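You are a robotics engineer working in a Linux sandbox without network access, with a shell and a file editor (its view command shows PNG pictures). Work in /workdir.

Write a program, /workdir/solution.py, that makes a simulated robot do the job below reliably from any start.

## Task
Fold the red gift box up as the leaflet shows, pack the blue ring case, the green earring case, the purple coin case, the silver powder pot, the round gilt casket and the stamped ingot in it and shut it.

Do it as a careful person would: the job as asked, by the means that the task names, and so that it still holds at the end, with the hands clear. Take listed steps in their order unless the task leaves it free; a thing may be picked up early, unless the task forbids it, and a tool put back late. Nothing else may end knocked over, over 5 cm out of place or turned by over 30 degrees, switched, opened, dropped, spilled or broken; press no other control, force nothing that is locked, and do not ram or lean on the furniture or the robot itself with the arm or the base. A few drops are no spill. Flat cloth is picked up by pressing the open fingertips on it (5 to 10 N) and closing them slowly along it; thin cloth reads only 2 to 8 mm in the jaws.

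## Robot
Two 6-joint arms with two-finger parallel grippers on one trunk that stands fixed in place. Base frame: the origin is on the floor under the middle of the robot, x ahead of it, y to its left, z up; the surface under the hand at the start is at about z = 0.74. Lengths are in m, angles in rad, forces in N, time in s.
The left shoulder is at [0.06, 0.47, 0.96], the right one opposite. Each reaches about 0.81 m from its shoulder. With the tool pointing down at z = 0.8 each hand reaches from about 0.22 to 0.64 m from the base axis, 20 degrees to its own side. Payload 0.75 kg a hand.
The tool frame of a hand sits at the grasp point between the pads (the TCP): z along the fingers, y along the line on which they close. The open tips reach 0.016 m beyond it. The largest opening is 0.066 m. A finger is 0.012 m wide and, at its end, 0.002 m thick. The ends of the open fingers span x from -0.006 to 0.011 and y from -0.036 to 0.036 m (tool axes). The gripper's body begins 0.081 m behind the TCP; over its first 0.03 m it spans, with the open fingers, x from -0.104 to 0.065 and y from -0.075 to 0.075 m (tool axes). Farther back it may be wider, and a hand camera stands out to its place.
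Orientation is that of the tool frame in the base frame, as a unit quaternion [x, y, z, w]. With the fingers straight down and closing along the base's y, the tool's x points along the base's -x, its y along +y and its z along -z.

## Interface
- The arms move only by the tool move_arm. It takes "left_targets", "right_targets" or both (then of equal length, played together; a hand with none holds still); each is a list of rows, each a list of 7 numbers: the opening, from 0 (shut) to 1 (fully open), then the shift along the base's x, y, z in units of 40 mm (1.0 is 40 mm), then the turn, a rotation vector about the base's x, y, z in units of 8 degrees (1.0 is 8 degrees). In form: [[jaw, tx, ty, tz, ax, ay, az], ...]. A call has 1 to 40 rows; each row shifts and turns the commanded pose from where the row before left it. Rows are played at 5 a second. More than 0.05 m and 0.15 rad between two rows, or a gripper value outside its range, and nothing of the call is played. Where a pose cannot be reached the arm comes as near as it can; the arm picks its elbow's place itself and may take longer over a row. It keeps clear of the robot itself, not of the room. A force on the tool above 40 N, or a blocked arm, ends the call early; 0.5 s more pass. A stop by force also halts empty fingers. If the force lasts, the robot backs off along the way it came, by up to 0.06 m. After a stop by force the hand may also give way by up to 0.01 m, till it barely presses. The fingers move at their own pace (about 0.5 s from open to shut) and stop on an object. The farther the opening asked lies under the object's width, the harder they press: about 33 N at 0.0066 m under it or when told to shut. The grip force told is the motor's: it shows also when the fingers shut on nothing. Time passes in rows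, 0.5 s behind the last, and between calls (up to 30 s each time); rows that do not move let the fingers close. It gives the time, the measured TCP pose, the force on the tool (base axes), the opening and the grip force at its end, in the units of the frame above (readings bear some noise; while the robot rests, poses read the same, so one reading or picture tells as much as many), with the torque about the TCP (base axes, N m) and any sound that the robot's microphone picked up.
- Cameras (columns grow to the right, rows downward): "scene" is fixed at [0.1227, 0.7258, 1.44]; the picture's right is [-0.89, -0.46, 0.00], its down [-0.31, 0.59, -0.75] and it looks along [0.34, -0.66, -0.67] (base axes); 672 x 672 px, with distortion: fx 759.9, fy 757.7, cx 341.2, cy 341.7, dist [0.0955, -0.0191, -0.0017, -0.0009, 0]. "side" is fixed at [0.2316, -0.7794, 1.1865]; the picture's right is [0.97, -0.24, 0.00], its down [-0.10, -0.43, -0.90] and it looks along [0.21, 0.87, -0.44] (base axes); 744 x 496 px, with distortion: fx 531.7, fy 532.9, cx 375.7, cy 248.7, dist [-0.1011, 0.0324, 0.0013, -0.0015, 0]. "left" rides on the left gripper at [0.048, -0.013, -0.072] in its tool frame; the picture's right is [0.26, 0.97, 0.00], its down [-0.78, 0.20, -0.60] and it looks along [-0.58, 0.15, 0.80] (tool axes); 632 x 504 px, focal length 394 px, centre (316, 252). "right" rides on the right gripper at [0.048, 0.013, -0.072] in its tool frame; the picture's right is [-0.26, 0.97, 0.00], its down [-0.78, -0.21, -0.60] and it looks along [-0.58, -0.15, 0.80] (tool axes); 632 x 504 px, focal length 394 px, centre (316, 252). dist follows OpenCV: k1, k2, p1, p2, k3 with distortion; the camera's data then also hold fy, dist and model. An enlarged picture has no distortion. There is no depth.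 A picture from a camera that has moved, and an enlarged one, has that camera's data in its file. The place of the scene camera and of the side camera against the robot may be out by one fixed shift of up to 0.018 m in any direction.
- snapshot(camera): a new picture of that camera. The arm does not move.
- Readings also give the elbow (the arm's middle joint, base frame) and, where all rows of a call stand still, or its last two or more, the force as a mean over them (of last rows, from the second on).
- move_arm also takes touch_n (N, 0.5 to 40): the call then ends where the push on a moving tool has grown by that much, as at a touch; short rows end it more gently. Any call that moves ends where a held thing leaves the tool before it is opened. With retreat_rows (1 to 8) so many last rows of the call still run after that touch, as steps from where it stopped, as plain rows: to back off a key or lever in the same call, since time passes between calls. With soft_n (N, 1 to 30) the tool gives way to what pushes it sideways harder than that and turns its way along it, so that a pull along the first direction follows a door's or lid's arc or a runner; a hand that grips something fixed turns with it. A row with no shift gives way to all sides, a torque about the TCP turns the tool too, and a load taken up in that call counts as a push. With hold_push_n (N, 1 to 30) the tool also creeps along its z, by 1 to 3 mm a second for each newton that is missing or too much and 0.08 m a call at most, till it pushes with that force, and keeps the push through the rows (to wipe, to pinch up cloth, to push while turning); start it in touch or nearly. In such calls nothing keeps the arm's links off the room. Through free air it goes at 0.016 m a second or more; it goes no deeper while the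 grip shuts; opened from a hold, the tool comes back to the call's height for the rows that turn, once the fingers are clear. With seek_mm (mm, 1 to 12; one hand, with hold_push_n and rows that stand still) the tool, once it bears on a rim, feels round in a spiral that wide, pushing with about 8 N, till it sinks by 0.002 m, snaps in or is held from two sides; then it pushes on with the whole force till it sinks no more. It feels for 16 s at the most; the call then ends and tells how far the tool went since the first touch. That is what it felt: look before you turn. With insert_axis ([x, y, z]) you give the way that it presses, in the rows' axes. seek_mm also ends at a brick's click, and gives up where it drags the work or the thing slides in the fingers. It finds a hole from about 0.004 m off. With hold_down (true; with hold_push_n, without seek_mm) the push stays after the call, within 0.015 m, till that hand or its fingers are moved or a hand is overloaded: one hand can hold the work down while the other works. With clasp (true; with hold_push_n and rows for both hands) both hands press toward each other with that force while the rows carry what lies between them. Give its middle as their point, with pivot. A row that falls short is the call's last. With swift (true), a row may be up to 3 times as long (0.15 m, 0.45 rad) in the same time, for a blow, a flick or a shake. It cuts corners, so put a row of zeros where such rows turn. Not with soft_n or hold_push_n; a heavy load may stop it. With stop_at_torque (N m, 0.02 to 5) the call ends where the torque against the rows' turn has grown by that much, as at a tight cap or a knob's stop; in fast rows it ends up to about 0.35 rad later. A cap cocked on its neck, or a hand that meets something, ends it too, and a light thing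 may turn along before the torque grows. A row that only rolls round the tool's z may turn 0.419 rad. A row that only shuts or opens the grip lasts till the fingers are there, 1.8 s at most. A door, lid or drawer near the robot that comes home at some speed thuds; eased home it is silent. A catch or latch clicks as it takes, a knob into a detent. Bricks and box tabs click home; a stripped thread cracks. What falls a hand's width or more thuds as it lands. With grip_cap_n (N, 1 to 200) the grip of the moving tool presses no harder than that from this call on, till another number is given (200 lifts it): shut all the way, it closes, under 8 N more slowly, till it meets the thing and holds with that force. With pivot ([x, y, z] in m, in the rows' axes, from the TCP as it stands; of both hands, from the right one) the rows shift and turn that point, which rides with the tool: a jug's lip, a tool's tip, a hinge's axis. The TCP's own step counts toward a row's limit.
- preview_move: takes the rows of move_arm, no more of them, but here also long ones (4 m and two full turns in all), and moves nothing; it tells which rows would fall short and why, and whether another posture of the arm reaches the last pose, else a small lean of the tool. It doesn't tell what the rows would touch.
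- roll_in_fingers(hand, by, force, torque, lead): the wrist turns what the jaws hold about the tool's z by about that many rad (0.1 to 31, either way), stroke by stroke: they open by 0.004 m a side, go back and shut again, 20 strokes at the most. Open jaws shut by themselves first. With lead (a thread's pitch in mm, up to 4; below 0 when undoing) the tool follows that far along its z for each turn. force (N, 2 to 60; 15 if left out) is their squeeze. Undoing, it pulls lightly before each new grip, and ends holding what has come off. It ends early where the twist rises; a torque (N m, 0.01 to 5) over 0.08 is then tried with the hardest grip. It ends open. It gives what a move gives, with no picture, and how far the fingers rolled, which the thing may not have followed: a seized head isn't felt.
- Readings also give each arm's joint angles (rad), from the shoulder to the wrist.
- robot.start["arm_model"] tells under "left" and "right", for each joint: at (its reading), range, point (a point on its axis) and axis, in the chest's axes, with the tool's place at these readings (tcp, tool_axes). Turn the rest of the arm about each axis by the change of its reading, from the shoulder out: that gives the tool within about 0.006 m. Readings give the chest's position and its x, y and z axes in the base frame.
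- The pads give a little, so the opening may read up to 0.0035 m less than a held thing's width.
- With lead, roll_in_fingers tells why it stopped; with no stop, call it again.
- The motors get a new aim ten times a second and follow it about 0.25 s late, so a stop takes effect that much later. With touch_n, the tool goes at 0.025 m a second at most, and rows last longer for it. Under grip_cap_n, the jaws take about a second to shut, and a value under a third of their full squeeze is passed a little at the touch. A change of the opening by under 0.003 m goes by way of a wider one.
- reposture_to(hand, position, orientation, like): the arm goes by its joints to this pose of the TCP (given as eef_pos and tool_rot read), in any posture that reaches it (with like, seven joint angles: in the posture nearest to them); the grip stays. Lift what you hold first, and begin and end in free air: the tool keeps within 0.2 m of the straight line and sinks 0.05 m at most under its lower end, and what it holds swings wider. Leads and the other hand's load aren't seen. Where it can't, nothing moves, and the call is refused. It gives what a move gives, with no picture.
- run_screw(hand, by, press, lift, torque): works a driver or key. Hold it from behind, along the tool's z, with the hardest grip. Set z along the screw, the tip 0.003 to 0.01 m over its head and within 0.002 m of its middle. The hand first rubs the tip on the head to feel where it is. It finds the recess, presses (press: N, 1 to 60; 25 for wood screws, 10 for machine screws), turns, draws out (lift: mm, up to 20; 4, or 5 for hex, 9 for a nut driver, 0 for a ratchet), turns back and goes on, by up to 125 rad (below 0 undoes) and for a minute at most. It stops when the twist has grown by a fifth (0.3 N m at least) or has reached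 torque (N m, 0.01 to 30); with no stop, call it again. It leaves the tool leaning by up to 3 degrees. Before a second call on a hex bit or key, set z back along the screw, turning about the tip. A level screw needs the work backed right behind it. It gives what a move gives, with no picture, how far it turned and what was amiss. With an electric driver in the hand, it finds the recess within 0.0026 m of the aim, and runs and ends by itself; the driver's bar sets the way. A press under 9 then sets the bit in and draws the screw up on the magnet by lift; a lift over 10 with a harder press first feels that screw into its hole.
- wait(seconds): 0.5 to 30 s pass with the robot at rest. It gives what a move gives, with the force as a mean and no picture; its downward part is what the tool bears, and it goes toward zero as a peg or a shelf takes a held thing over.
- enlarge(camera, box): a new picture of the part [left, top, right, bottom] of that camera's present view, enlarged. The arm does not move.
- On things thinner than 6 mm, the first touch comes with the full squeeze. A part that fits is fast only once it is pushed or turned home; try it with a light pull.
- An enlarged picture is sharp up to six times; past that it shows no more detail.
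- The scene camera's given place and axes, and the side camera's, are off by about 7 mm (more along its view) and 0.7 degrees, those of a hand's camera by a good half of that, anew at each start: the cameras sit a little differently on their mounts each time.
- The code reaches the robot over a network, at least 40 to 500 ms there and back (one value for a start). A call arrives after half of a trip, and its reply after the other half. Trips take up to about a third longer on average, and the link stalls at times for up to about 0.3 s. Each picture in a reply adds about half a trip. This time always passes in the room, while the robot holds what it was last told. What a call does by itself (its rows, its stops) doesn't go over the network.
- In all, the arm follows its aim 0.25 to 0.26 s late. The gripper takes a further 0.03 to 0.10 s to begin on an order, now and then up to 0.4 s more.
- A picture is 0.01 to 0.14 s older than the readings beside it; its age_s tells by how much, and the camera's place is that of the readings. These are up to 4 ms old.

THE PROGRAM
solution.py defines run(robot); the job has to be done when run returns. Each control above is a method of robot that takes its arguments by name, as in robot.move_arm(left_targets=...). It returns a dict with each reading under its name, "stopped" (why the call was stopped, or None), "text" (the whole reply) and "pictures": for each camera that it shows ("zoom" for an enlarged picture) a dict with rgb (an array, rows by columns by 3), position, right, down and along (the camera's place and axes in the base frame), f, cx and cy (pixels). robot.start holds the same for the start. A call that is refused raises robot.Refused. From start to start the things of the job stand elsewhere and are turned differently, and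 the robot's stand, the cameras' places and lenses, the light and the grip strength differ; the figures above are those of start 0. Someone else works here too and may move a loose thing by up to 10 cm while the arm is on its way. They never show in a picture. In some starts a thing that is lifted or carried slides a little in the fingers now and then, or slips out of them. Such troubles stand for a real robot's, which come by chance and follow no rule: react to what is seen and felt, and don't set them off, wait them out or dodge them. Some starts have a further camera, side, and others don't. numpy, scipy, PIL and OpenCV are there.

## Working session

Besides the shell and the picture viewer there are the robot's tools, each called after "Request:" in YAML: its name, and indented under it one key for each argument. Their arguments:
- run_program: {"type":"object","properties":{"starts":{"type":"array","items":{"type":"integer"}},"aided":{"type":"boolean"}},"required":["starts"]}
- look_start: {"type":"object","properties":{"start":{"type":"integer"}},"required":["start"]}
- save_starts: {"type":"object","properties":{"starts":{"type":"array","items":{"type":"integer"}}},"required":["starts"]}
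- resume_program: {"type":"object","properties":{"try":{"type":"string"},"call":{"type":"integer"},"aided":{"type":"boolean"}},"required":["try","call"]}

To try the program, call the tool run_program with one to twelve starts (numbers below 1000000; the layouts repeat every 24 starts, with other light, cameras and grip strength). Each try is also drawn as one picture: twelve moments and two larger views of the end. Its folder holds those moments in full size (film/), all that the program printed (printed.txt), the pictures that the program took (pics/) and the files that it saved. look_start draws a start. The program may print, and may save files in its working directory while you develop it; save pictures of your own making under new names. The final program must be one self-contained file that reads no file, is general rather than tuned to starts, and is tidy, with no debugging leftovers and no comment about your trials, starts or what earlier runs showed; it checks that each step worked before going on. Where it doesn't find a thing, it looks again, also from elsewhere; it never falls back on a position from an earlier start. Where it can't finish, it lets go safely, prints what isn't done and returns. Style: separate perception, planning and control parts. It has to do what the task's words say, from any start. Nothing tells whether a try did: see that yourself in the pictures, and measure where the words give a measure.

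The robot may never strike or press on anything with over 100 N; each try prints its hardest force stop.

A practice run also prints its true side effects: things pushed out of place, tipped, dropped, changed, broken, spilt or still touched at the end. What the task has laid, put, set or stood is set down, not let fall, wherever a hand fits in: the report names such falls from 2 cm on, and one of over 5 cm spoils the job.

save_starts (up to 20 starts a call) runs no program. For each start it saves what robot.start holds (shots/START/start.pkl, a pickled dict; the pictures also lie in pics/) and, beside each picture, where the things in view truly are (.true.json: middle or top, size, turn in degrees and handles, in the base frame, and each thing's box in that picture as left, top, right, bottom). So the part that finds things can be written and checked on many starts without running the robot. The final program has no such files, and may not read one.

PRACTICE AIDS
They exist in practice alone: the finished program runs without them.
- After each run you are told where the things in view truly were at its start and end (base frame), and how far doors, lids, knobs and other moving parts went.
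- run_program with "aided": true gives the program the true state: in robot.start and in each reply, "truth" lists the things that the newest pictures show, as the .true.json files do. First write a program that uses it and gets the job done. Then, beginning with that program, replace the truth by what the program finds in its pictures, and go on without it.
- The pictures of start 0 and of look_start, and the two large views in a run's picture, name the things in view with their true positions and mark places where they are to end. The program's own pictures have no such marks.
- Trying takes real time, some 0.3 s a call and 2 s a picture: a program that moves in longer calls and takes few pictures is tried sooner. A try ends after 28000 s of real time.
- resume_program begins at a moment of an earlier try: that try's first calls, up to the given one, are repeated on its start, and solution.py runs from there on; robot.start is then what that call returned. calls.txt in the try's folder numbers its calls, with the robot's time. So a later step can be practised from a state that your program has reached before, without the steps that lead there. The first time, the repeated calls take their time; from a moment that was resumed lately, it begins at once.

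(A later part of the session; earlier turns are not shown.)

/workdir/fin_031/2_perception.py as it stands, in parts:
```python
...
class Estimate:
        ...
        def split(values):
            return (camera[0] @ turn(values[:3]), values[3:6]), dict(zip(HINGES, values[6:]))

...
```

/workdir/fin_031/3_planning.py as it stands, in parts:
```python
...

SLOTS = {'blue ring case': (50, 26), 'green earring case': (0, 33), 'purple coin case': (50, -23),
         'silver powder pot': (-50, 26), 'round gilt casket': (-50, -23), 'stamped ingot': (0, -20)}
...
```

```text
truly, at the start (base frame, m): red gift box middle [0.485, 0.01, 0.741], turned -6.0 degrees; blue ring case middle [0.434, 0.335, 0.75], turned 71.0 degrees; red gift box inside top [0.485, 0.011, 0.743], turned -6.0 degrees; green earring case middle [0.543, 0.362, 0.749], turned 65.0 degrees; purple coin case middle [0.647, -0.347, 0.748], turned 69.0 degrees; silver powder pot middle [0.593, 0.436, 0.75], turned -65.0 degrees; round gilt casket middle [0.442, -0.201, 0.75], turned 111.0 degrees; stamped ingot middle [0.531, -0.297, 0.748], turned 152.0 degrees; red gift box left front ear middle [0.355, -0.072, 0.741], turned to -0.0 degrees (shut 90.0, open 0.0); red gift box left lid wing middle [0.396, 0.204, 0.741], turned to 0.0 degrees (shut 90.0, open 0.0); red gift box left side middle [0.366, 0.023, 0.741], turned to 0.0 degrees (shut 90.0, open 0.0); red gift box wall top middle [0.472, -0.109, 0.741], turned to -0.0 degrees (shut 90.0, open 0.0); red gift box inner wall middle [0.469, -0.136, 0.741], turned to -0.0 degrees (shut 90.0, open 0.0); red gift box front wall middle [0.475, -0.083, 0.741], turned to -0.0 degrees (shut 90.0, open 0.0); red gift box left back ear middle [0.376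, 0.114, 0.741], turned to 0.0 degrees (shut 90.0, open 0.0); red gift box lid middle [0.505, 0.189, 0.741], turned to -0.0 degrees (shut 90.0, open 0.0)
truly, at the end (base frame, m): red gift box middle [0.411, -0.008, 0.741], turned 0.0 degrees; blue ring case middle [0.461, 0.016, 0.753], turned 0.0 degrees; red gift box inside top [0.411, -0.006, 0.743], turned 0.0 degrees; green earring case middle [0.412, 0.026, 0.752], turned -90.0 degrees; purple coin case middle [0.46, -0.029, 0.751], turned 180.0 degrees; silver powder pot middle [0.359, 0.016, 0.753], turned -155.0 degrees; round gilt casket middle [0.359, -0.031, 0.753], turned -169.0 degrees; stamped ingot middle [0.412, -0.024, 0.751], turned -90.0 degrees; wooden cloth tray middle [0.505, -0.555, 0.75], turned 0.0 degrees; red gift box wall top middle [0.411, -0.074, 0.789], turned to 84.1 degrees (shut 90.0, open 0.0); red gift box left front ear middle [0.343, -0.074, 0.765], turned to 89.6 degrees (shut 90.0, open 0.0); red gift box front wall middle [0.411, -0.077, 0.765], turned to 89.4 degrees (shut 90.0, open 0.0); red gift box left back ear middle [0.341, 0.058, 0.765], turned to 89.4 degrees (shut 90.0, open 0.0); red gift box inner wall middle [0.411, -0.07, 0.766], turned to 95.0 degrees (shut 90.0, open 0.0); red gift box lid flap middle [0.411, -0.066, 0.769], turned to 86.7 degrees (shut 90.0, open 0.0); red gift box back wall middle [0.411, 0.062, 0.765], turned to 87.3 degrees (shut 90.0, open 0.0)
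truly, parts that move: red gift box left front ear turns from 90 (shut) to 0 (open) degrees: -0 at the start, -31 to 156.8 on the way, 89.6 at the end; red gift box left lid wing turns from 90 (shut) to 0 (open) degrees: 0 at the start, 0 to 165.4 on the way, 96.8 at the end; red gift box left side turns from 90 (shut) to 0 (open) degrees: 0 at the start, 0 to 149.1 on the way, 89.3 at the end; red gift box wall top turns from 90 (shut) to 0 (open) degrees: -0 at the start, -0.3 to 108.3 on the way, 84.1 at the end; red gift box inner wall turns from 90 (shut) to 0 (open) degrees: -0 at the start, -0 to 109.7 on the way, 95 at the end; red gift box front wall turns from 90 (shut) to 0 (open) degrees: -0 at the start, -1.5 to 90.7 on the way, 89.4 at the end; red gift box left back ear turns from 90 (shut) to 0 (open) degrees: 0 at the start, -31.4 to 156.3 on the way, 89.4 at the end; red gift box lid turns from 90 (shut) to 0 (open) degrees: -0 at the start, -0.6 to 92.9 on the way, 92.9 at the end
The box is folded, packed and shut.

start 47: the program ran to its end; ended at 1519 s after 688 calls; force stops 0; side effects: none; picture: runs/031_start47/film.png
truly, at the start (base frame, m): red gift box middle [0.439, 0.069, 0.741], turned -11.0 degrees; blue ring case middle [0.373, 0.423, 0.75], turned 161.0 degrees; red gift box inside top [0.44, 0.071, 0.743], turned -11.0 degrees; green earring case middle [0.693, 0.321, 0.749], turned 20.0 degrees; purple coin case middle [0.443, -0.265, 0.748], turned -1.0 degrees; silver powder pot middle [0.558, 0.432, 0.75], turned -118.0 degrees; round gilt casket middle [0.519, -0.262, 0.75], turned -26.0 degrees; stamped ingot middle [0.338, -0.191, 0.748], turned -96.0 degrees; red gift box lid flap middle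 [0.488, 0.328, 0.741], turned to 0.0 degrees (shut 90.0, open 0.0); red gift box lid middle [0.473, 0.246, 0.741], turned to -0.0 degrees (shut 90.0, open 0.0); red gift box left lid wing middle [0.365, 0.269, 0.741], turned to 0.0 degrees (shut 90.0, open 0.0); red gift box right lid wing middle [0.581, 0.229, 0.741], turned to 0.0 degrees (shut 90.0, open 0.0); red gift box inner wall middle [0.413, -0.075, 0.741], turned to -0.0 degrees (shut 90.0, open 0.0); red gift box wall top middle [0.417, -0.049, 0.741], turned to -0.0 degrees (shut 90.0, open 0.0); red gift box left front ear middle [0.304, -0.002, 0.741], turned to -0.0 degrees (shut 90.0, open 0.0); red gift box back wall middle [0.457, 0.16, 0.741], turned to -0.0 degrees (shut 90.0, open 0.0)
truly, at the end (base frame, m): red gift box middle [0.411, -0.01, 0.741], turned 0.0 degrees; blue ring case middle [0.461, 0.015, 0.753], turned 90.0 degrees; red gift box inside top [0.411, -0.009, 0.743], turned 0.0 degrees; green earring case middle [0.412, 0.025, 0.752], turned 90.0 degrees; purple coin case middle [0.46, -0.032, 0.751], turned 90.0 degrees; silver powder pot middle [0.36, 0.017, 0.753], turned 151.0 degrees; round gilt casket middle [0.36, -0.033, 0.753], turned 19.0 degrees; stamped ingot middle [0.41, -0.028, 0.751], turned -90.0 degrees; red gift box wall top middle [0.411, -0.076, 0.788], turned to 92.2 degrees (shut 90.0, open 0.0); red gift box left front ear middle [0.343, -0.076, 0.765], turned to 89.6 degrees (shut 90.0, open 0.0); wooden cloth tray middle [0.455, -0.605, 0.75], turned 0.0 degrees; red gift box front wall middle [0.411, -0.08, 0.765], turned to 89.4 degrees (shut 90.0, open 0.0); red gift box left back ear middle [0.342, 0.056, 0.765], turned to 89.4 degrees (shut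 90.0, open 0.0); red gift box inner wall middle [0.411, -0.072, 0.765], turned to 87.0 degrees (shut 90.0, open 0.0); red gift box lid flap middle [0.411, -0.068, 0.769], turned to 86.8 degrees (shut 90.0, open 0.0); red gift box back wall middle [0.412, 0.06, 0.765], turned to 87.3 degrees (shut 90.0, open 0.0)
truly, parts that move: red gift box lid flap turns from 90 (shut) to 0 (open) degrees: 0 at the start, 0 to 110.4 on the way, 86.8 at the end; red gift box lid turns from 90 (shut) to 0 (open) degrees: -0 at the start, -0.5 to 92.7 on the way, 92.7 at the end; red gift box left lid wing turns from 90 (shut) to 0 (open) degrees: 0 at the start, 0 to 157.8 on the way, 90.1 at the end; red gift box right lid wing turns from 90 (shut) to 0 (open) degrees: 0 at the start, 0 to 168.8 on the way, 96.2 at the end; red gift box inner wall turns from 90 (shut) to 0 (open) degrees: -0 at the start, -0 to 110.5 on the way, 87 at the end; red gift box wall top turns from 90 (shut) to 0 (open) degrees: -0 at the start, -0.3 to 107.6 on the way, 92.2 at the end; red gift box left front ear turns from 90 (shut) to 0 (open) degrees: -0 at the start, -28.1 to 156.5 on the way, 89.6 at the end; red gift box back wall turns from 90 (shut) to 0 (open) degrees: -0 at the start, -1.8 to 90.5 on the way, 87.3 at the end
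The box is folded, packed and shut.

start 48: the program ran to its end; ended at 1352 s after 635 calls; force stops 1, the hardest at 40 N; side effects: none; picture: runs/031_start48/film.png
truly, at the start (base frame, m): red gift box middle [0.438, -0.005, 0.741], turned 19.0 degrees; blue ring case middle [0.552, 0.462, 0.75], turned 47.0 degrees; red gift box inside top [0.438, -0.003, 0.743], turned 19.0 degrees; green earring case middle [0.59, 0.241, 0.749], turned -49.0 degrees; purple coin case middle [0.336, -0.35, 0.748], turned 166.0 degrees; silver powder pot middle [0.438, 0.352, 0.75], turned -133.0 degrees; round gilt casket middle [0.393, -0.255, 0.75], turned -58.0 degrees; stamped ingot middle [0.494, -0.246, 0.748], turned -142.0 degrees; red gift box left front ear middle [0.356, -0.134, 0.741], turned to -0.0 degrees (shut 90.0, open 0.0); red gift box left side middle [0.325, -0.044, 0.741], turned to 0.0 degrees (shut 90.0, open 0.0); red gift box left lid wing middle [0.275, 0.132, 0.741], turned to 0.0 degrees (shut 90.0, open 0.0); red gift box lid middle [0.38, 0.165, 0.741], turned to -0.0 degrees (shut 90.0, open 0.0); red gift box left back ear middle [0.295, 0.043, 0.741], turned to 0.0 degrees (shut 90.0, open 0.0); red gift box back wall middle [0.408, 0.083, 0.741], turned to -0.0 degrees (shut 90.0, open 0.0); red gift box lid flap middle [0.352, 0.244, 0.741], turned to 0.0 degrees (shut 90.0, open 0.0); red gift box front wall middle [0.469, -0.093, 0.741], turned to -0.0 degrees (shut 90.0, open 0.0)
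truly, at the end (base frame, m): red gift box middle [0.411, -0.008, 0.741], turned -1.0 degrees; blue ring case middle [0.463, 0.019, 0.753], turned -90.0 degrees; red gift box inside top [0.411, -0.006, 0.743], turned -1.0 degrees; green earring case middle [0.411, 0.026, 0.752], turned 90.0 degrees; purple coin case middle [0.459, -0.031, 0.751], turned -90.0 degrees; silver powder pot middle [0.361, 0.021, 0.753], turned 165.0 degrees; round gilt casket middle [0.359, -0.032, 0.753], turned 16.0 degrees; stamped ingot middle [0.409, -0.026, 0.751], turned -91.0 degrees; red gift box wall top middle [0.41, -0.074, 0.788], turned to 90.6 degrees (shut 90.0, open 0.0); red gift box left front ear middle [0.343, -0.073, 0.765], turned to 89.6 degrees (shut 90.0, open 0.0); red gift box front wall middle [0.41, -0.077, 0.765], turned to 89.4 degrees (shut 90.0, open 0.0); wooden cloth tray middle [0.455, -0.605, 0.75], turned 0.0 degrees; red gift box inner wall middle [0.41, -0.07, 0.765], turned to 88.5 degrees (shut 90.0, open 0.0); red gift box lid flap middle [0.41, -0.066, 0.768], turned to 86.4 degrees (shut 90.0, open 0.0); red gift box left back ear middle [0.341, 0.059, 0.765], turned to 89.4 degrees (shut 90.0, open 0.0); red gift box back wall middle [0.412, 0.062, 0.765], turned to 87.4 degrees (shut 90.0, open 0.0)
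truly, parts that move: red gift box left front ear turns from 90 (shut) to 0 (open) degrees: -0 at the start, -31.1 to 157.2 on the way, 89.6 at the end; red gift box left side turns from 90 (shut) to 0 (open) degrees: 0 at the start, 0 to 149.4 on the way, 89.3 at the end; red gift box left lid wing turns from 90 (shut) to 0 (open) degrees: 0 at the start, 0 to 162.9 on the way, 94.6 at the end; red gift box lid turns from 90 (shut) to 0 (open) degrees: -0 at the start, -0.4 to 93.2 on the way, 93.2 at the end; red gift box left back ear turns from 90 (shut) to 0 (open) degrees: 0 at the start, -31.6 to 156.5 on the way, 89.4 at the end; red gift box back wall turns from 90 (shut) to 0 (open) degrees: -0 at the start, -2.3 to 90.5 on the way, 87.4 at the end; red gift box lid flap turns from 90 (shut) to 0 (open) degrees: 0 at the start, 0 to 115.9 on the way, 86.4 at the end; red gift box front wall turns from 90 (shut) to 0 (open) degrees: -0 at the start, -2.8 to 90.8 on the way, 89.4 at the end
The box is folded, packed and shut.

start 49: the program ran to its end; ended at 1445 s after 618 calls; force stops 0; side effects: none; picture: runs/031_start49/film.png
truly, at the start (base frame, m): red gift box middle [0.475, 0.004, 0.741], turned -6.0 degrees; blue ring case middle [0.583, 0.388, 0.75], turned -68.0 degrees; red gift box inside top [0.475, 0.006, 0.743], turned -6.0 degrees; green earring case middle [0.32, 0.223, 0.749], turned 86.0 degrees; purple coin case middle [0.567, -0.333, 0.748], turned 163.0 degrees; silver powder pot middle [0.431, 0.338, 0.75], turned -172.0 degrees; round gilt casket middle [0.379, -0.24, 0.75], turned 47.0 degrees; stamped ingot middle [0.368, -0.331, 0.748], turned 59.0 degrees; red gift box left front ear middle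 [0.346, -0.078, 0.741], turned to -0.0 degrees (shut 90.0, open 0.0); red gift box inner wall middle [0.46, -0.141, 0.741], turned to -0.0 degrees (shut 90.0, open 0.0); red gift box wall top middle [0.463, -0.115, 0.741], turned to -0.0 degrees (shut 90.0, open 0.0); red gift box left side middle [0.355, 0.016, 0.741], turned to 0.0 degrees (shut 90.0, open 0.0); red gift box front wall middle [0.465, -0.088, 0.741], turned to -0.0 degrees (shut 90.0, open 0.0); red gift box left back ear middle [0.365, 0.108, 0.741], turned to 0.0 degrees (shut 90.0, open 0.0); red gift box left lid wing middle [0.384, 0.197, 0.741], turned to 0.0 degrees (shut 90.0, open 0.0); red gift box back wall middle [0.484, 0.096, 0.741], turned to -0.0 degrees (shut 90.0, open 0.0)
truly, at the end (base frame, m): red gift box middle [0.406, -0.012, 0.741], turned -1.0 degrees; blue ring case middle [0.457, 0.015, 0.753], turned -179.0 degrees; red gift box inside top [0.406, -0.01, 0.743], turned -1.0 degrees; green earring case middle [0.408, 0.022, 0.752], turned 89.0 degrees; purple coin case middle [0.454, -0.034, 0.751], turned -91.0 degrees; silver powder pot middle [0.356, 0.016, 0.753], turned 113.0 degrees; round gilt casket middle [0.356, -0.033, 0.753], turned 121.0 degrees; stamped ingot middle [0.406, -0.031, 0.751], turned 89.0 degrees; red gift box wall top middle [0.405, -0.078, 0.789], turned to 86.9 degrees (shut 90.0, open 0.0); red gift box left front ear middle [0.338, -0.077, 0.765], turned to 89.6 degrees (shut 90.0, open 0.0); red gift box front wall middle [0.405, -0.081, 0.765], turned to 89.4 degrees (shut 90.0, open 0.0); wooden cloth tray middle [0.455, -0.605, 0.75], turned 0.0 degrees; red gift box inner wall middle [0.405, -0.074, 0.766], turned to 92.2 degrees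 (shut 90.0, open 0.0); red gift box left back ear middle [0.337, 0.055, 0.765], turned to 89.6 degrees (shut 90.0, open 0.0); red gift box lid flap middle [0.406, -0.069, 0.766], turned to 85.7 degrees (shut 90.0, open 0.0); red gift box back wall middle [0.407, 0.058, 0.765], turned to 87.5 degrees (shut 90.0, open 0.0)
truly, parts that move: red gift box left front ear turns from 90 (shut) to 0 (open) degrees: -0 at the start, -24.5 to 156.4 on the way, 89.6 at the end; red gift box inner wall turns from 90 (shut) to 0 (open) degrees: -0 at the start, -0 to 110.4 on the way, 92.2 at the end; red gift box wall top turns from 90 (shut) to 0 (open) degrees: -0 at the start, -0.4 to 105.1 on the way, 86.9 at the end; red gift box left side turns from 90 (shut) to 0 (open) degrees: 0 at the start, 0 to 147.1 on the way, 89.4 at the end; red gift box front wall turns from 90 (shut) to 0 (open) degrees: -0 at the start, -2.6 to 90.8 on the way, 89.4 at the end; red gift box left back ear turns from 90 (shut) to 0 (open) degrees: 0 at the start, -24.9 to 156.7 on the way, 89.6 at the end; red gift box left lid wing turns from 90 (shut) to 0 (open) degrees: 0 at the start, 0 to 159.5 on the way, 91.1 at the end; red gift box back wall turns from 90 (shut) to 0 (open) degrees: -0 at the start, -2.1 to 90.5 on the way, 87.5 at the end
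The box is folded, packed and shut.

start 50: the program ran to its end; ended at 1508 s after 647 calls; force stops 1, the hardest at 40 N; side effects: none; picture: runs/031_start50/film.png
truly, at the start (base frame, m): red gift box middle [0.425, 0.047, 0.741], turned -25.0 degrees; blue ring case middle [0.468, 0.39, 0.75], turned -166.0 degrees; red gift box inside top [0.426, 0.048, 0.743], turned -25.0 degrees; green earring case middle [0.372, 0.373, 0.749], turned 4.0 degrees; purple coin case middle [0.479, -0.194, 0.748], turned -29.0 degrees; silver powder pot middle [0.451, 0.467, 0.75], turned -173.0 degrees; round gilt casket middle [0.547, -0.199, 0.75], turned -59.0 degrees; stamped ingot middle [0.36, -0.398, 0.748], turned -117.0 degrees; blue work t-shirt middle [0.399, -0.759, 0.79]; washing basket middle [0.485, -0.756, 0.77], turned -90.0 degrees; red gift box left lid wing middle [0.401, 0.259, 0.741], turned to 0.0 degrees (shut 90.0, open 0.0); wooden cloth tray middle [0.455, -0.555, 0.75], turned 0.0 degrees; pink polishing cloth middle [0.633, -0.703, 0.761]; red gift box left back ear middle [0.354, 0.181, 0.741], turned to 0.0 degrees (shut 90.0, open 0.0); red gift box lid middle [0.5, 0.211, 0.741], turned to -0.0 degrees (shut 90.0, open 0.0); red gift box back wall middle [0.464, 0.131, 0.741], turned to -0.0 degrees (shut 90.0, open 0.0)
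truly, at the end (base frame, m): red gift box middle [0.417, -0.008, 0.741], turned 0.0 degrees; blue ring case middle [0.466, 0.018, 0.753], turned 91.0 degrees; red gift box inside top [0.417, -0.007, 0.743], turned 0.0 degrees; green earring case middle [0.417, 0.025, 0.752], turned -90.0 degrees; purple coin case middle [0.466, -0.031, 0.751], turned 1.0 degrees; silver powder pot middle [0.366, 0.019, 0.753], turned 97.0 degrees; round gilt casket middle [0.367, -0.031, 0.753], turned 16.0 degrees; stamped ingot middle [0.417, -0.026, 0.751], turned -90.0 degrees; wooden cloth tray middle [0.455, -0.555, 0.75], turned 0.0 degrees; red gift box wall top middle [0.417, -0.074, 0.789], turned to 82.8 degrees (shut 90.0, open 0.0); red gift box left front ear middle [0.35, -0.074, 0.765], turned to 89.6 degrees (shut 90.0, open 0.0); red gift box front wall middle [0.417, -0.078, 0.765], turned to 89.4 degrees (shut 90.0, open 0.0); red gift box inner wall middle [0.417, -0.07, 0.766], turned to 96.2 degrees (shut 90.0, open 0.0); red gift box lid flap middle [0.417, -0.066, 0.769], turned to 86.8 degrees (shut 90.0, open 0.0); red gift box left back ear middle [0.347, 0.058, 0.765], turned to 89.5 degrees (shut 90.0, open 0.0); red gift box back wall middle [0.417, 0.062, 0.765], turned to 87.3 degrees (shut 90.0, open 0.0)
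truly, parts that move: red gift box left lid wing turns from 90 (shut) to 0 (open) degrees: 0 at the start, 0 to 155.3 on the way, 88.8 at the end; red gift box left back ear turns from 90 (shut) to 0 (open) degrees: 0 at the start, -28.1 to 155.8 on the way, 89.5 at the end; red gift box lid turns from 90 (shut) to 0 (open) degrees: -0 at the start, -0.5 to 92.7 on the way, 92.7 at the end; red gift box back wall turns from 90 (shut) to 0 (open) degrees: -0 at the start, -1.7 to 90.5 on the way, 87.3 at the end; red gift box lid flap turns from 90 (shut) to 0 (open) degrees: 0 at the start, 0 to 113.5 on the way, 86.8 at the end; red gift box left side turns from 90 (shut) to 0 (open) degrees: 0 at the start, 0 to 148.6 on the way, 89.2 at the end; red gift box inner wall turns from 90 (shut) to 0 (open) degrees: 0 at the start, 0 to 110.4 on the way, 96.2 at the end; red gift box wall top turns from 90 (shut) to 0 (open) degrees: -0 at the start, -0.1 to 105.5 on the way, 82.8 at the end
The box is folded, packed and shut.

start 51: the program ran to its end; ended at 1268 s after 569 calls; force stops 0; side effects: none; picture: runs/031_start51/film.png
truly, at the start (base frame, m): red gift box middle [0.447, -0.121, 0.741], turned -11.0 degrees; blue ring case middle [0.544, 0.218, 0.75], turned 103.0 degrees; red gift box inside top [0.447, -0.119, 0.743], turned -11.0 degrees; green earring case middle [0.403, 0.402, 0.749], turned 153.0 degrees; purple coin case middle [0.437, -0.362, 0.748], turned 47.0 degrees; silver powder pot middle [0.365, 0.33, 0.75], turned 140.0 degrees; round gilt casket middle [0.416, -0.472, 0.75], turned 180.0 degrees; stamped ingot middle [0.536, -0.367, 0.748], turned -124.0 degrees; red gift box left front ear middle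 [0.312, -0.192, 0.741], turned to -0.0 degrees (shut 90.0, open 0.0); red gift box left lid wing middle [0.373, 0.08, 0.741], turned to 0.0 degrees (shut 90.0, open 0.0); red gift box wall top middle [0.425, -0.238, 0.741], turned to -0.0 degrees (shut 90.0, open 0.0); red gift box front wall middle [0.43, -0.212, 0.741], turned to -0.0 degrees (shut 90.0, open 0.0); red gift box inner wall middle [0.42, -0.264, 0.741], turned to -0.0 degrees (shut 90.0, open 0.0); red gift box left back ear middle [0.346, -0.008, 0.741], turned to 0.0 degrees (shut 90.0, open 0.0); red gift box left side middle [0.329, -0.099, 0.741], turned to 0.0 degrees (shut 90.0, open 0.0); red gift box lid middle [0.48, 0.056, 0.741], turned to -0.0 degrees (shut 90.0, open 0.0)
truly, at the end (base frame, m): red gift box middle [0.418, -0.025, 0.741], turned -1.0 degrees; blue ring case middle [0.468, 0.001, 0.753], turned -91.0 degrees; red gift box inside top [0.418, -0.023, 0.743], turned -1.0 degrees; green earring case middle [0.42, 0.009, 0.752], turned 90.0 degrees; purple coin case middle [0.465, -0.047, 0.751], turned 89.0 degrees; silver powder pot middle [0.367, 0.003, 0.753], turned 64.0 degrees; round gilt casket middle [0.367, -0.047, 0.753], turned -91.0 degrees; stamped ingot middle [0.417, -0.044, 0.751], turned -90.0 degrees; red gift box wall top middle [0.417, -0.091, 0.789], turned to 88.9 degrees (shut 90.0, open 0.0); red gift box left front ear middle [0.35, -0.09, 0.765], turned to 89.6 degrees (shut 90.0, open 0.0); red gift box front wall middle [0.417, -0.094, 0.765], turned to 89.4 degrees (shut 90.0, open 0.0); red gift box inner wall middle [0.417, -0.087, 0.766], turned to 90.2 degrees (shut 90.0, open 0.0); red gift box lid flap middle [0.417, -0.083, 0.769],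 turned to 86.8 degrees (shut 90.0, open 0.0); red gift box right front ear middle [0.485, -0.092, 0.765], turned to 89.6 degrees (shut 90.0, open 0.0); red gift box left back ear middle [0.349, 0.042, 0.765], turned to 89.4 degrees (shut 90.0, open 0.0); red gift box back wall middle [0.419, 0.045, 0.765], turned to 87.3 degrees (shut 90.0, open 0.0)
truly, parts that move: red gift box left front ear turns from 90 (shut) to 0 (open) degrees: -0 at the start, -27.6 to 156.8 on the way, 89.6 at the end; red gift box left lid wing turns from 90 (shut) to 0 (open) degrees: 0 at the start, 0 to 156.6 on the way, 89.4 at the end; red gift box wall top turns from 90 (shut) to 0 (open) degrees: -0 at the start, -0.3 to 102.6 on the way, 88.9 at the end; red gift box front wall turns from 90 (shut) to 0 (open) degrees: -0 at the start, -1.3 to 90.7 on the way, 89.4 at the end; red gift box inner wall turns from 90 (shut) to 0 (open) degrees: -0 at the start, -0 to 110.3 on the way, 90.2 at the end; red gift box left back ear turns from 90 (shut) to 0 (open) degrees: 0 at the start, -27.8 to 156.3 on the way, 89.4 at the end; red gift box left side turns from 90 (shut) to 0 (open) degrees: 0 at the start, 0 to 148.3 on the way, 89.2 at the end; red gift box lid turns from 90 (shut) to 0 (open) degrees: -0 at the start, -0.3 to 92.8 on the way, 92.8 at the end
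The box is folded, packed and shut.
```

```bash
cd /workdir; ls runs/031_start44/ runs/031_start44/film; ls runs/031_start44/pics | grep png | tail -25; for s in 40 41 42 43 44 45 46 47 48 49 50 51; do echo -n "$s: "; grep -c "held thing" runs/031_start$s/calls.txt; done; tail -3 runs/031_start44/calls.txt | cut -c1-250
```

```text
runs/031_start44/:
calls.txt
film
film.png
pics
printed.txt
solution.py

runs/031_start44/film:
00_0s.png
01_55s.png
02_102s.png
03_156s.png
04_221s.png
05_308s.png
06_428s.png
07_599s.png
08_826s.png
09_972s.png
10_1137s.png
11_1302s.png
425_left.png
432_left.png
436_left.png
442_left.png
445_left.png
454_left.png
462_left.png
469_left.png
472_left.png
475_right.png
478_left.png
487_left.png
489_left.png
497_left.png
500_right.png
509_right.png
512_left.png
520_left.png
523_right.png
532_right.png
534_right.png
542_right.png
545_right.png
550_left.png
623_right.png
40: 0
41: 0
42: 0
43: 0
44: 0
45: 0
46: 0
47: 0
48: 0
49: 0
50: 0
51: 0
566 1293.6 s move_arm
567 1293.9 s snapshot
568 1302.2 s move_arm
```

View /workdir/runs/031_start44/film.png

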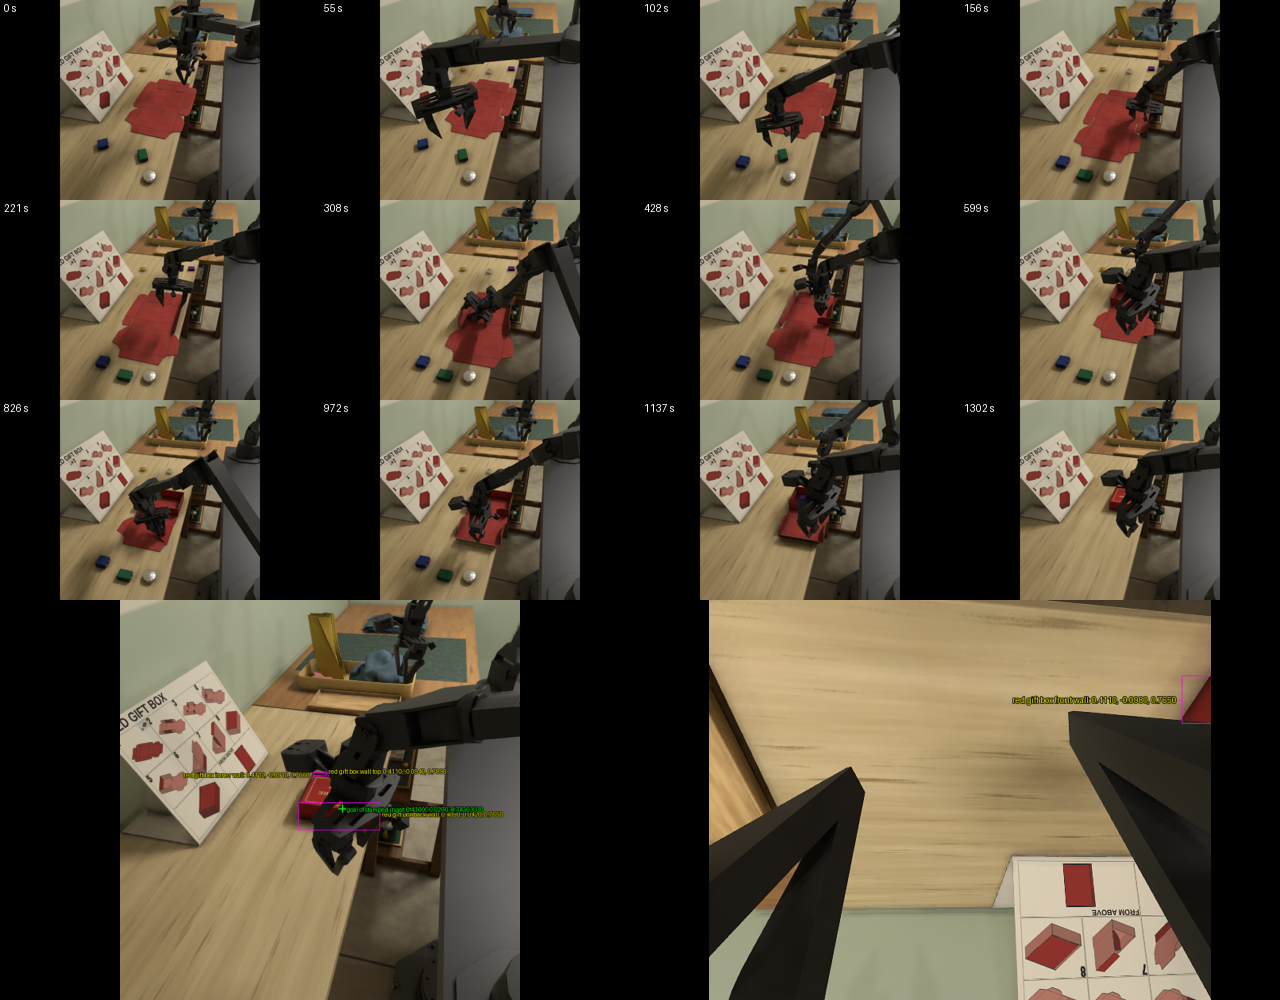

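```bash
cd /workdir; cat > fin_mosaic.py <<'EOF'
import sys,glob,cv2,numpy as np
run=sys.argv[1]; ks=sys.argv[2].split(','); idx=int(sys.argv[3]); tiles=[]
for k in ks:
    f=sorted(glob.glob(f'runs/{run}_start{k}/pics/*.png'))[idx]; im=cv2.resize(cv2.imread(f),(420,335)); cv2.putText(im,k+' '+f.split('/')[-1],(5,20),0,0.6,(255,255,0),2); tiles.append(im)
while len(tiles)%4: tiles.append(tiles[0]*0)
cv2.imwrite(sys.argv[4],np.vstack([np.hstack(tiles[i:i+4]) for i in range(0,len(tiles),4)]))
EOF
K=40,41,42,43,44,45,46,47,48,49,50,51; python3 fin_mosaic.py 031 $K -3 tmp/packed.png; python3 fin_mosaic.py 031 $K -1 tmp/shut.png
```

```text
(no output)
```

View /workdir/tmp/packed.png

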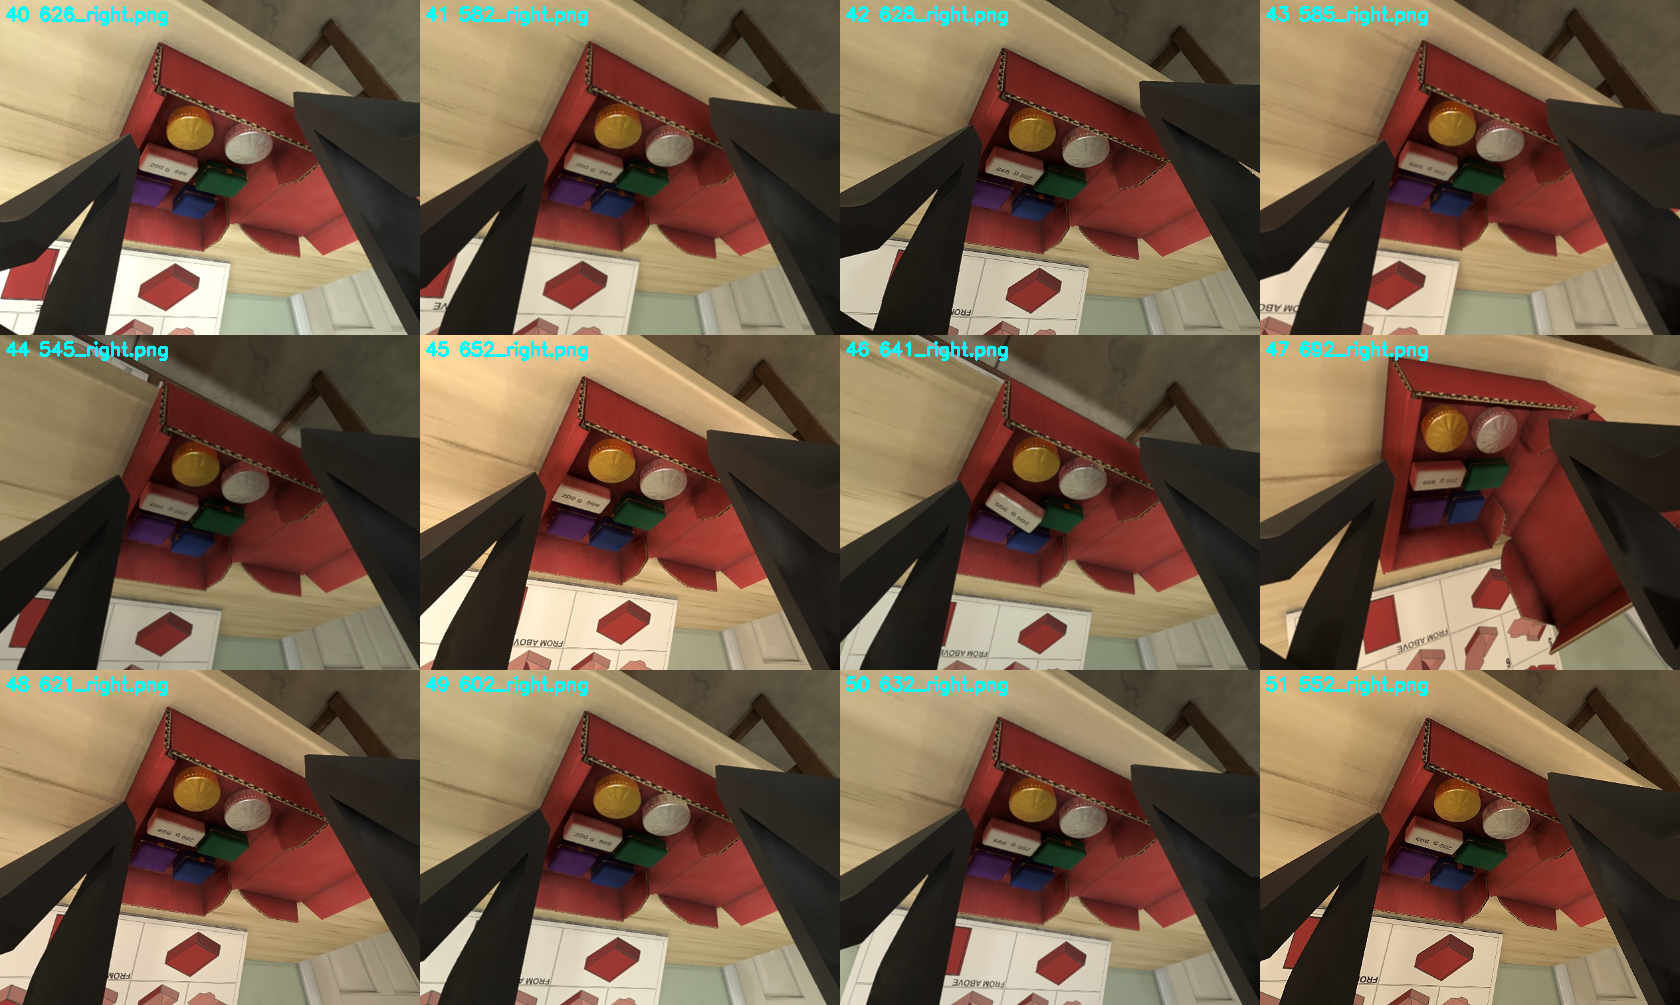

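View /workdir/tmp/shut.png

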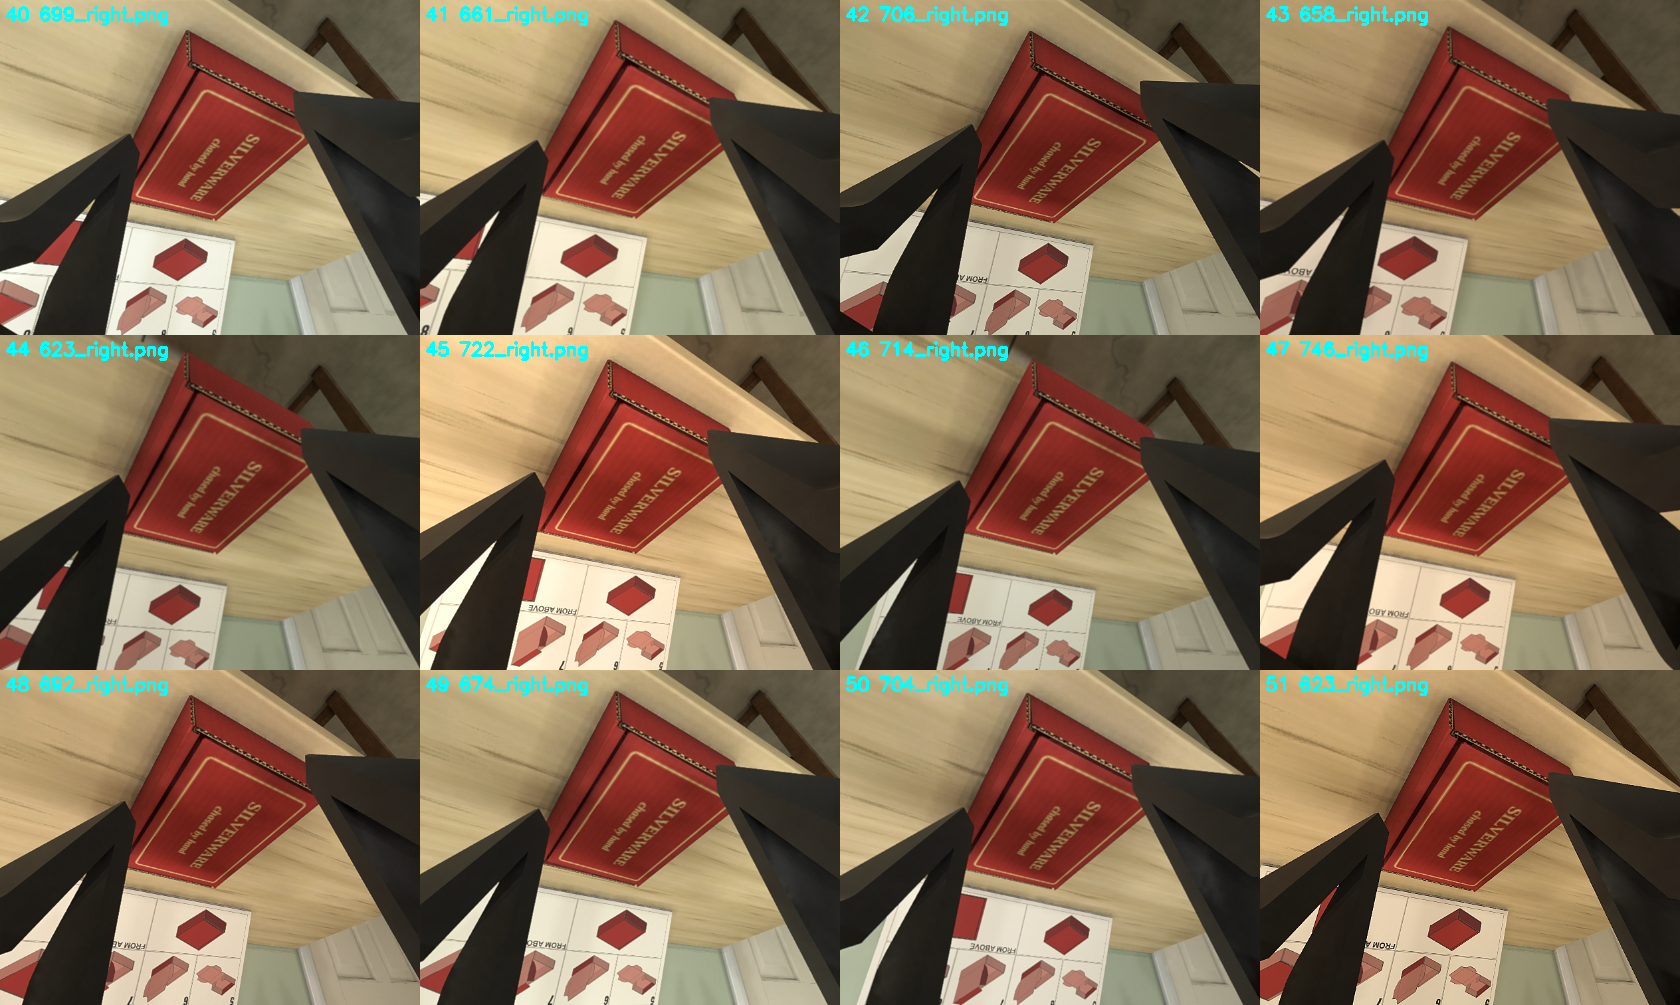

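```bash
cd /workdir; python3 - <<'EOF'
import glob,cv2,numpy as np
t=[]
for k,idx in ((46,range(-8,-2)),(47,range(-6,0))):
    fs=sorted(glob.glob(f'runs/031_start{k}/pics/*.png'))
    for i in idx:
        im=cv2.resize(cv2.imread(fs[i]),(420,335)); cv2.putText(im,f'{k} '+fs[i].split('/')[-1],(5,20),0,0.6,(255,255,0),2); t.append(im)
cv2.imwrite('tmp/m.png',np.vstack([np.hstack(t[i:i+4]) for i in range(0,12,4)]))
EOF
tail -100 runs/031_start46/calls.txt | head -30 | tr '\n' ';'
```

```text
559 1194.3 s move_arm;560 1195.7 s move_arm;561 1195.8 s snapshot;562 1201.4 s move_arm;563 1203.8 s move_arm;564 1203.8 s snapshot;565 1206.6 s move_arm;566 1210.0 s move_arm;567 1211.0 s move_arm;568 1214.6 s move_arm;569 1216.0 s move_arm;570 1218.0 s move_arm;571 1219.4 s move_arm;572 1219.5 s snapshot;573 1227.2 s move_arm;574 1227.2 s snapshot;575 1229.0 s move_arm;576 1232.8 s move_arm;577 1233.8 s move_arm;578 1238.2 s move_arm;579 1239.6 s move_arm;580 1241.6 s move_arm;581 1243.0 s move_arm;582 1243.0 s snapshot;583 1248.0 s move_arm;584 1251.0 s move_arm;585 1251.1 s snapshot;586 1256.4 s move_arm;587 1257.4 s move_arm;588 1258.1 s move_arm;
```

View /workdir/tmp/m.png

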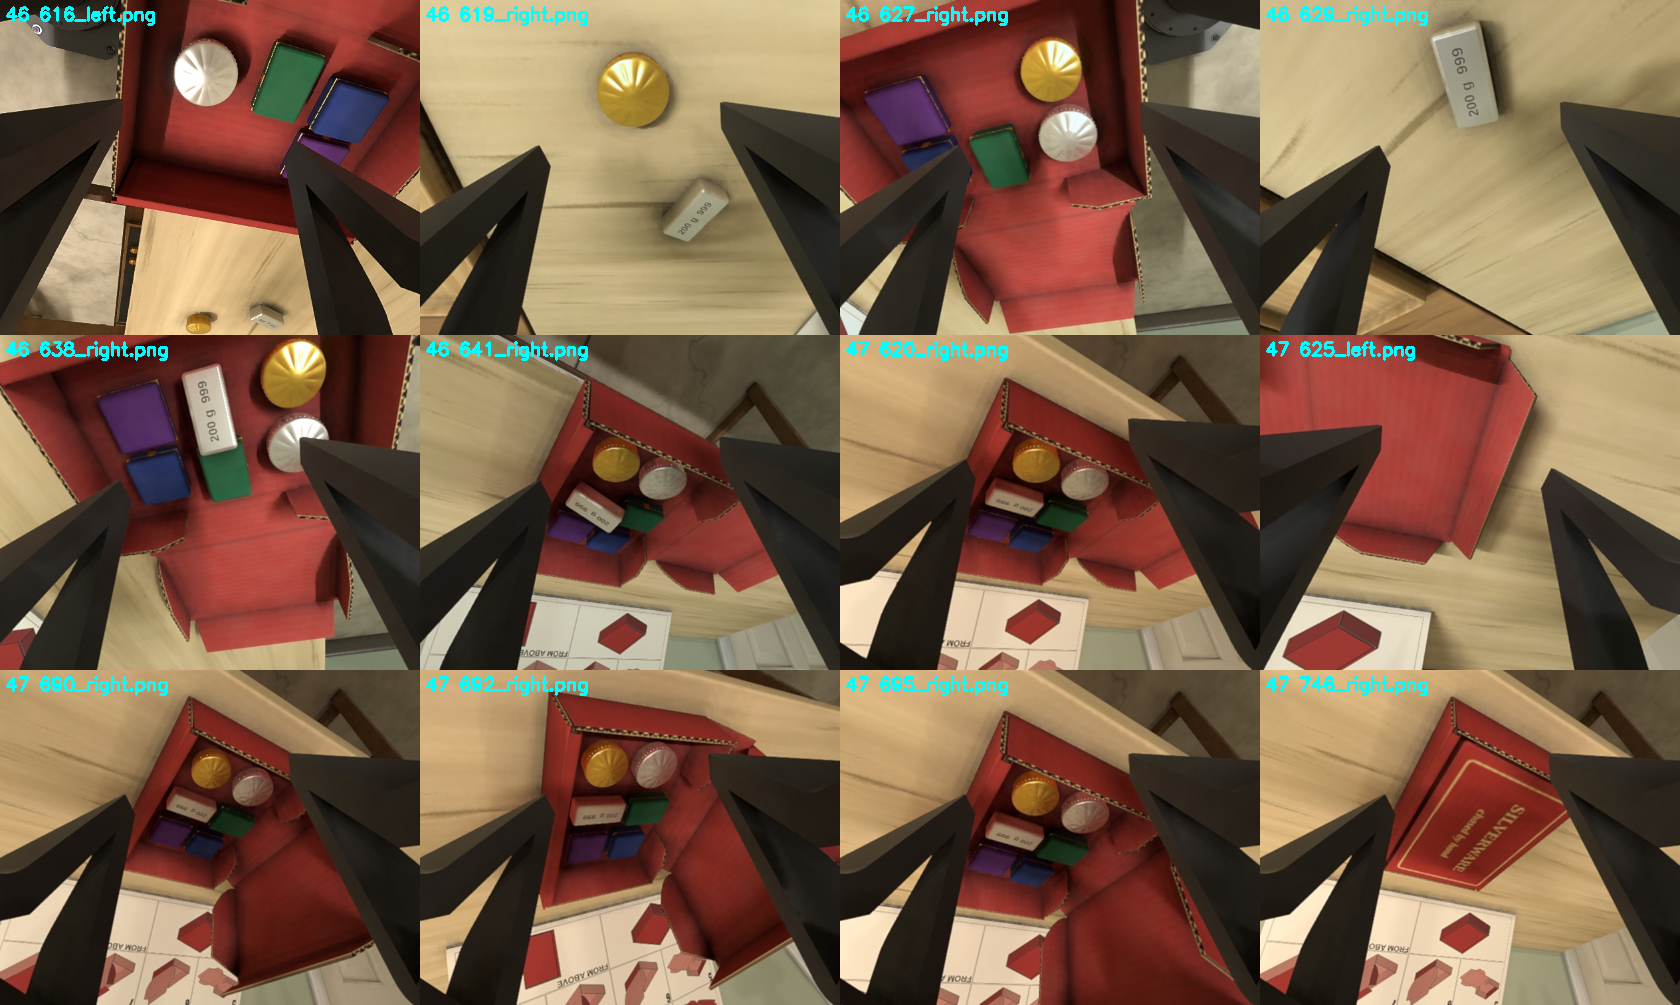

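```bash
cd /workdir; export OMP_NUM_THREADS=1 OPENBLAS_NUM_THREADS=1; sed -i "s/'green earring case': (0, 33)/'green earring case': (0, 38)/" fin/3_planning.py; grep -n "^SLOTS" fin/3_planning.py; python3 dry2.py 4 9 | cut -c1-60,150-400; ./b.sh; cp solution.py sol_032.py
```

```text
329:SLOTS = {'blue ring case': (50, 26), 'green earring case': (0, 38), 'purple coin case': (50, -23),
4 t1421 n565 p93 j43 24s ring:l0>0.55,0.34 earr:l28>0.59,0.4ry pr4 bend g0 roll g0 carry pl4 pl4 pl4 w4 carry pl4 pl4 pl4 w4 pl4 pl4 pl4 w4 ring:l-8 earr:l0 coin:r-8 powd:l0 gilt:r0 stam:r0 g0 g0 press The box is folded, packed and shut.
9 t1388 n562 p91 j43 19s powd:l0>0.34,0.40 stam:r0>0.48,-0.3pl4 w4 carry pl4 pl4 pl4 w4 pl4 pl4 pl4 w4 ring:l16 earr:l0 coin:r-8 powd:l0 gilt:r0 stam:r0 g0 g0 press The box is folded, packed and shut.
2365 solution.py
```

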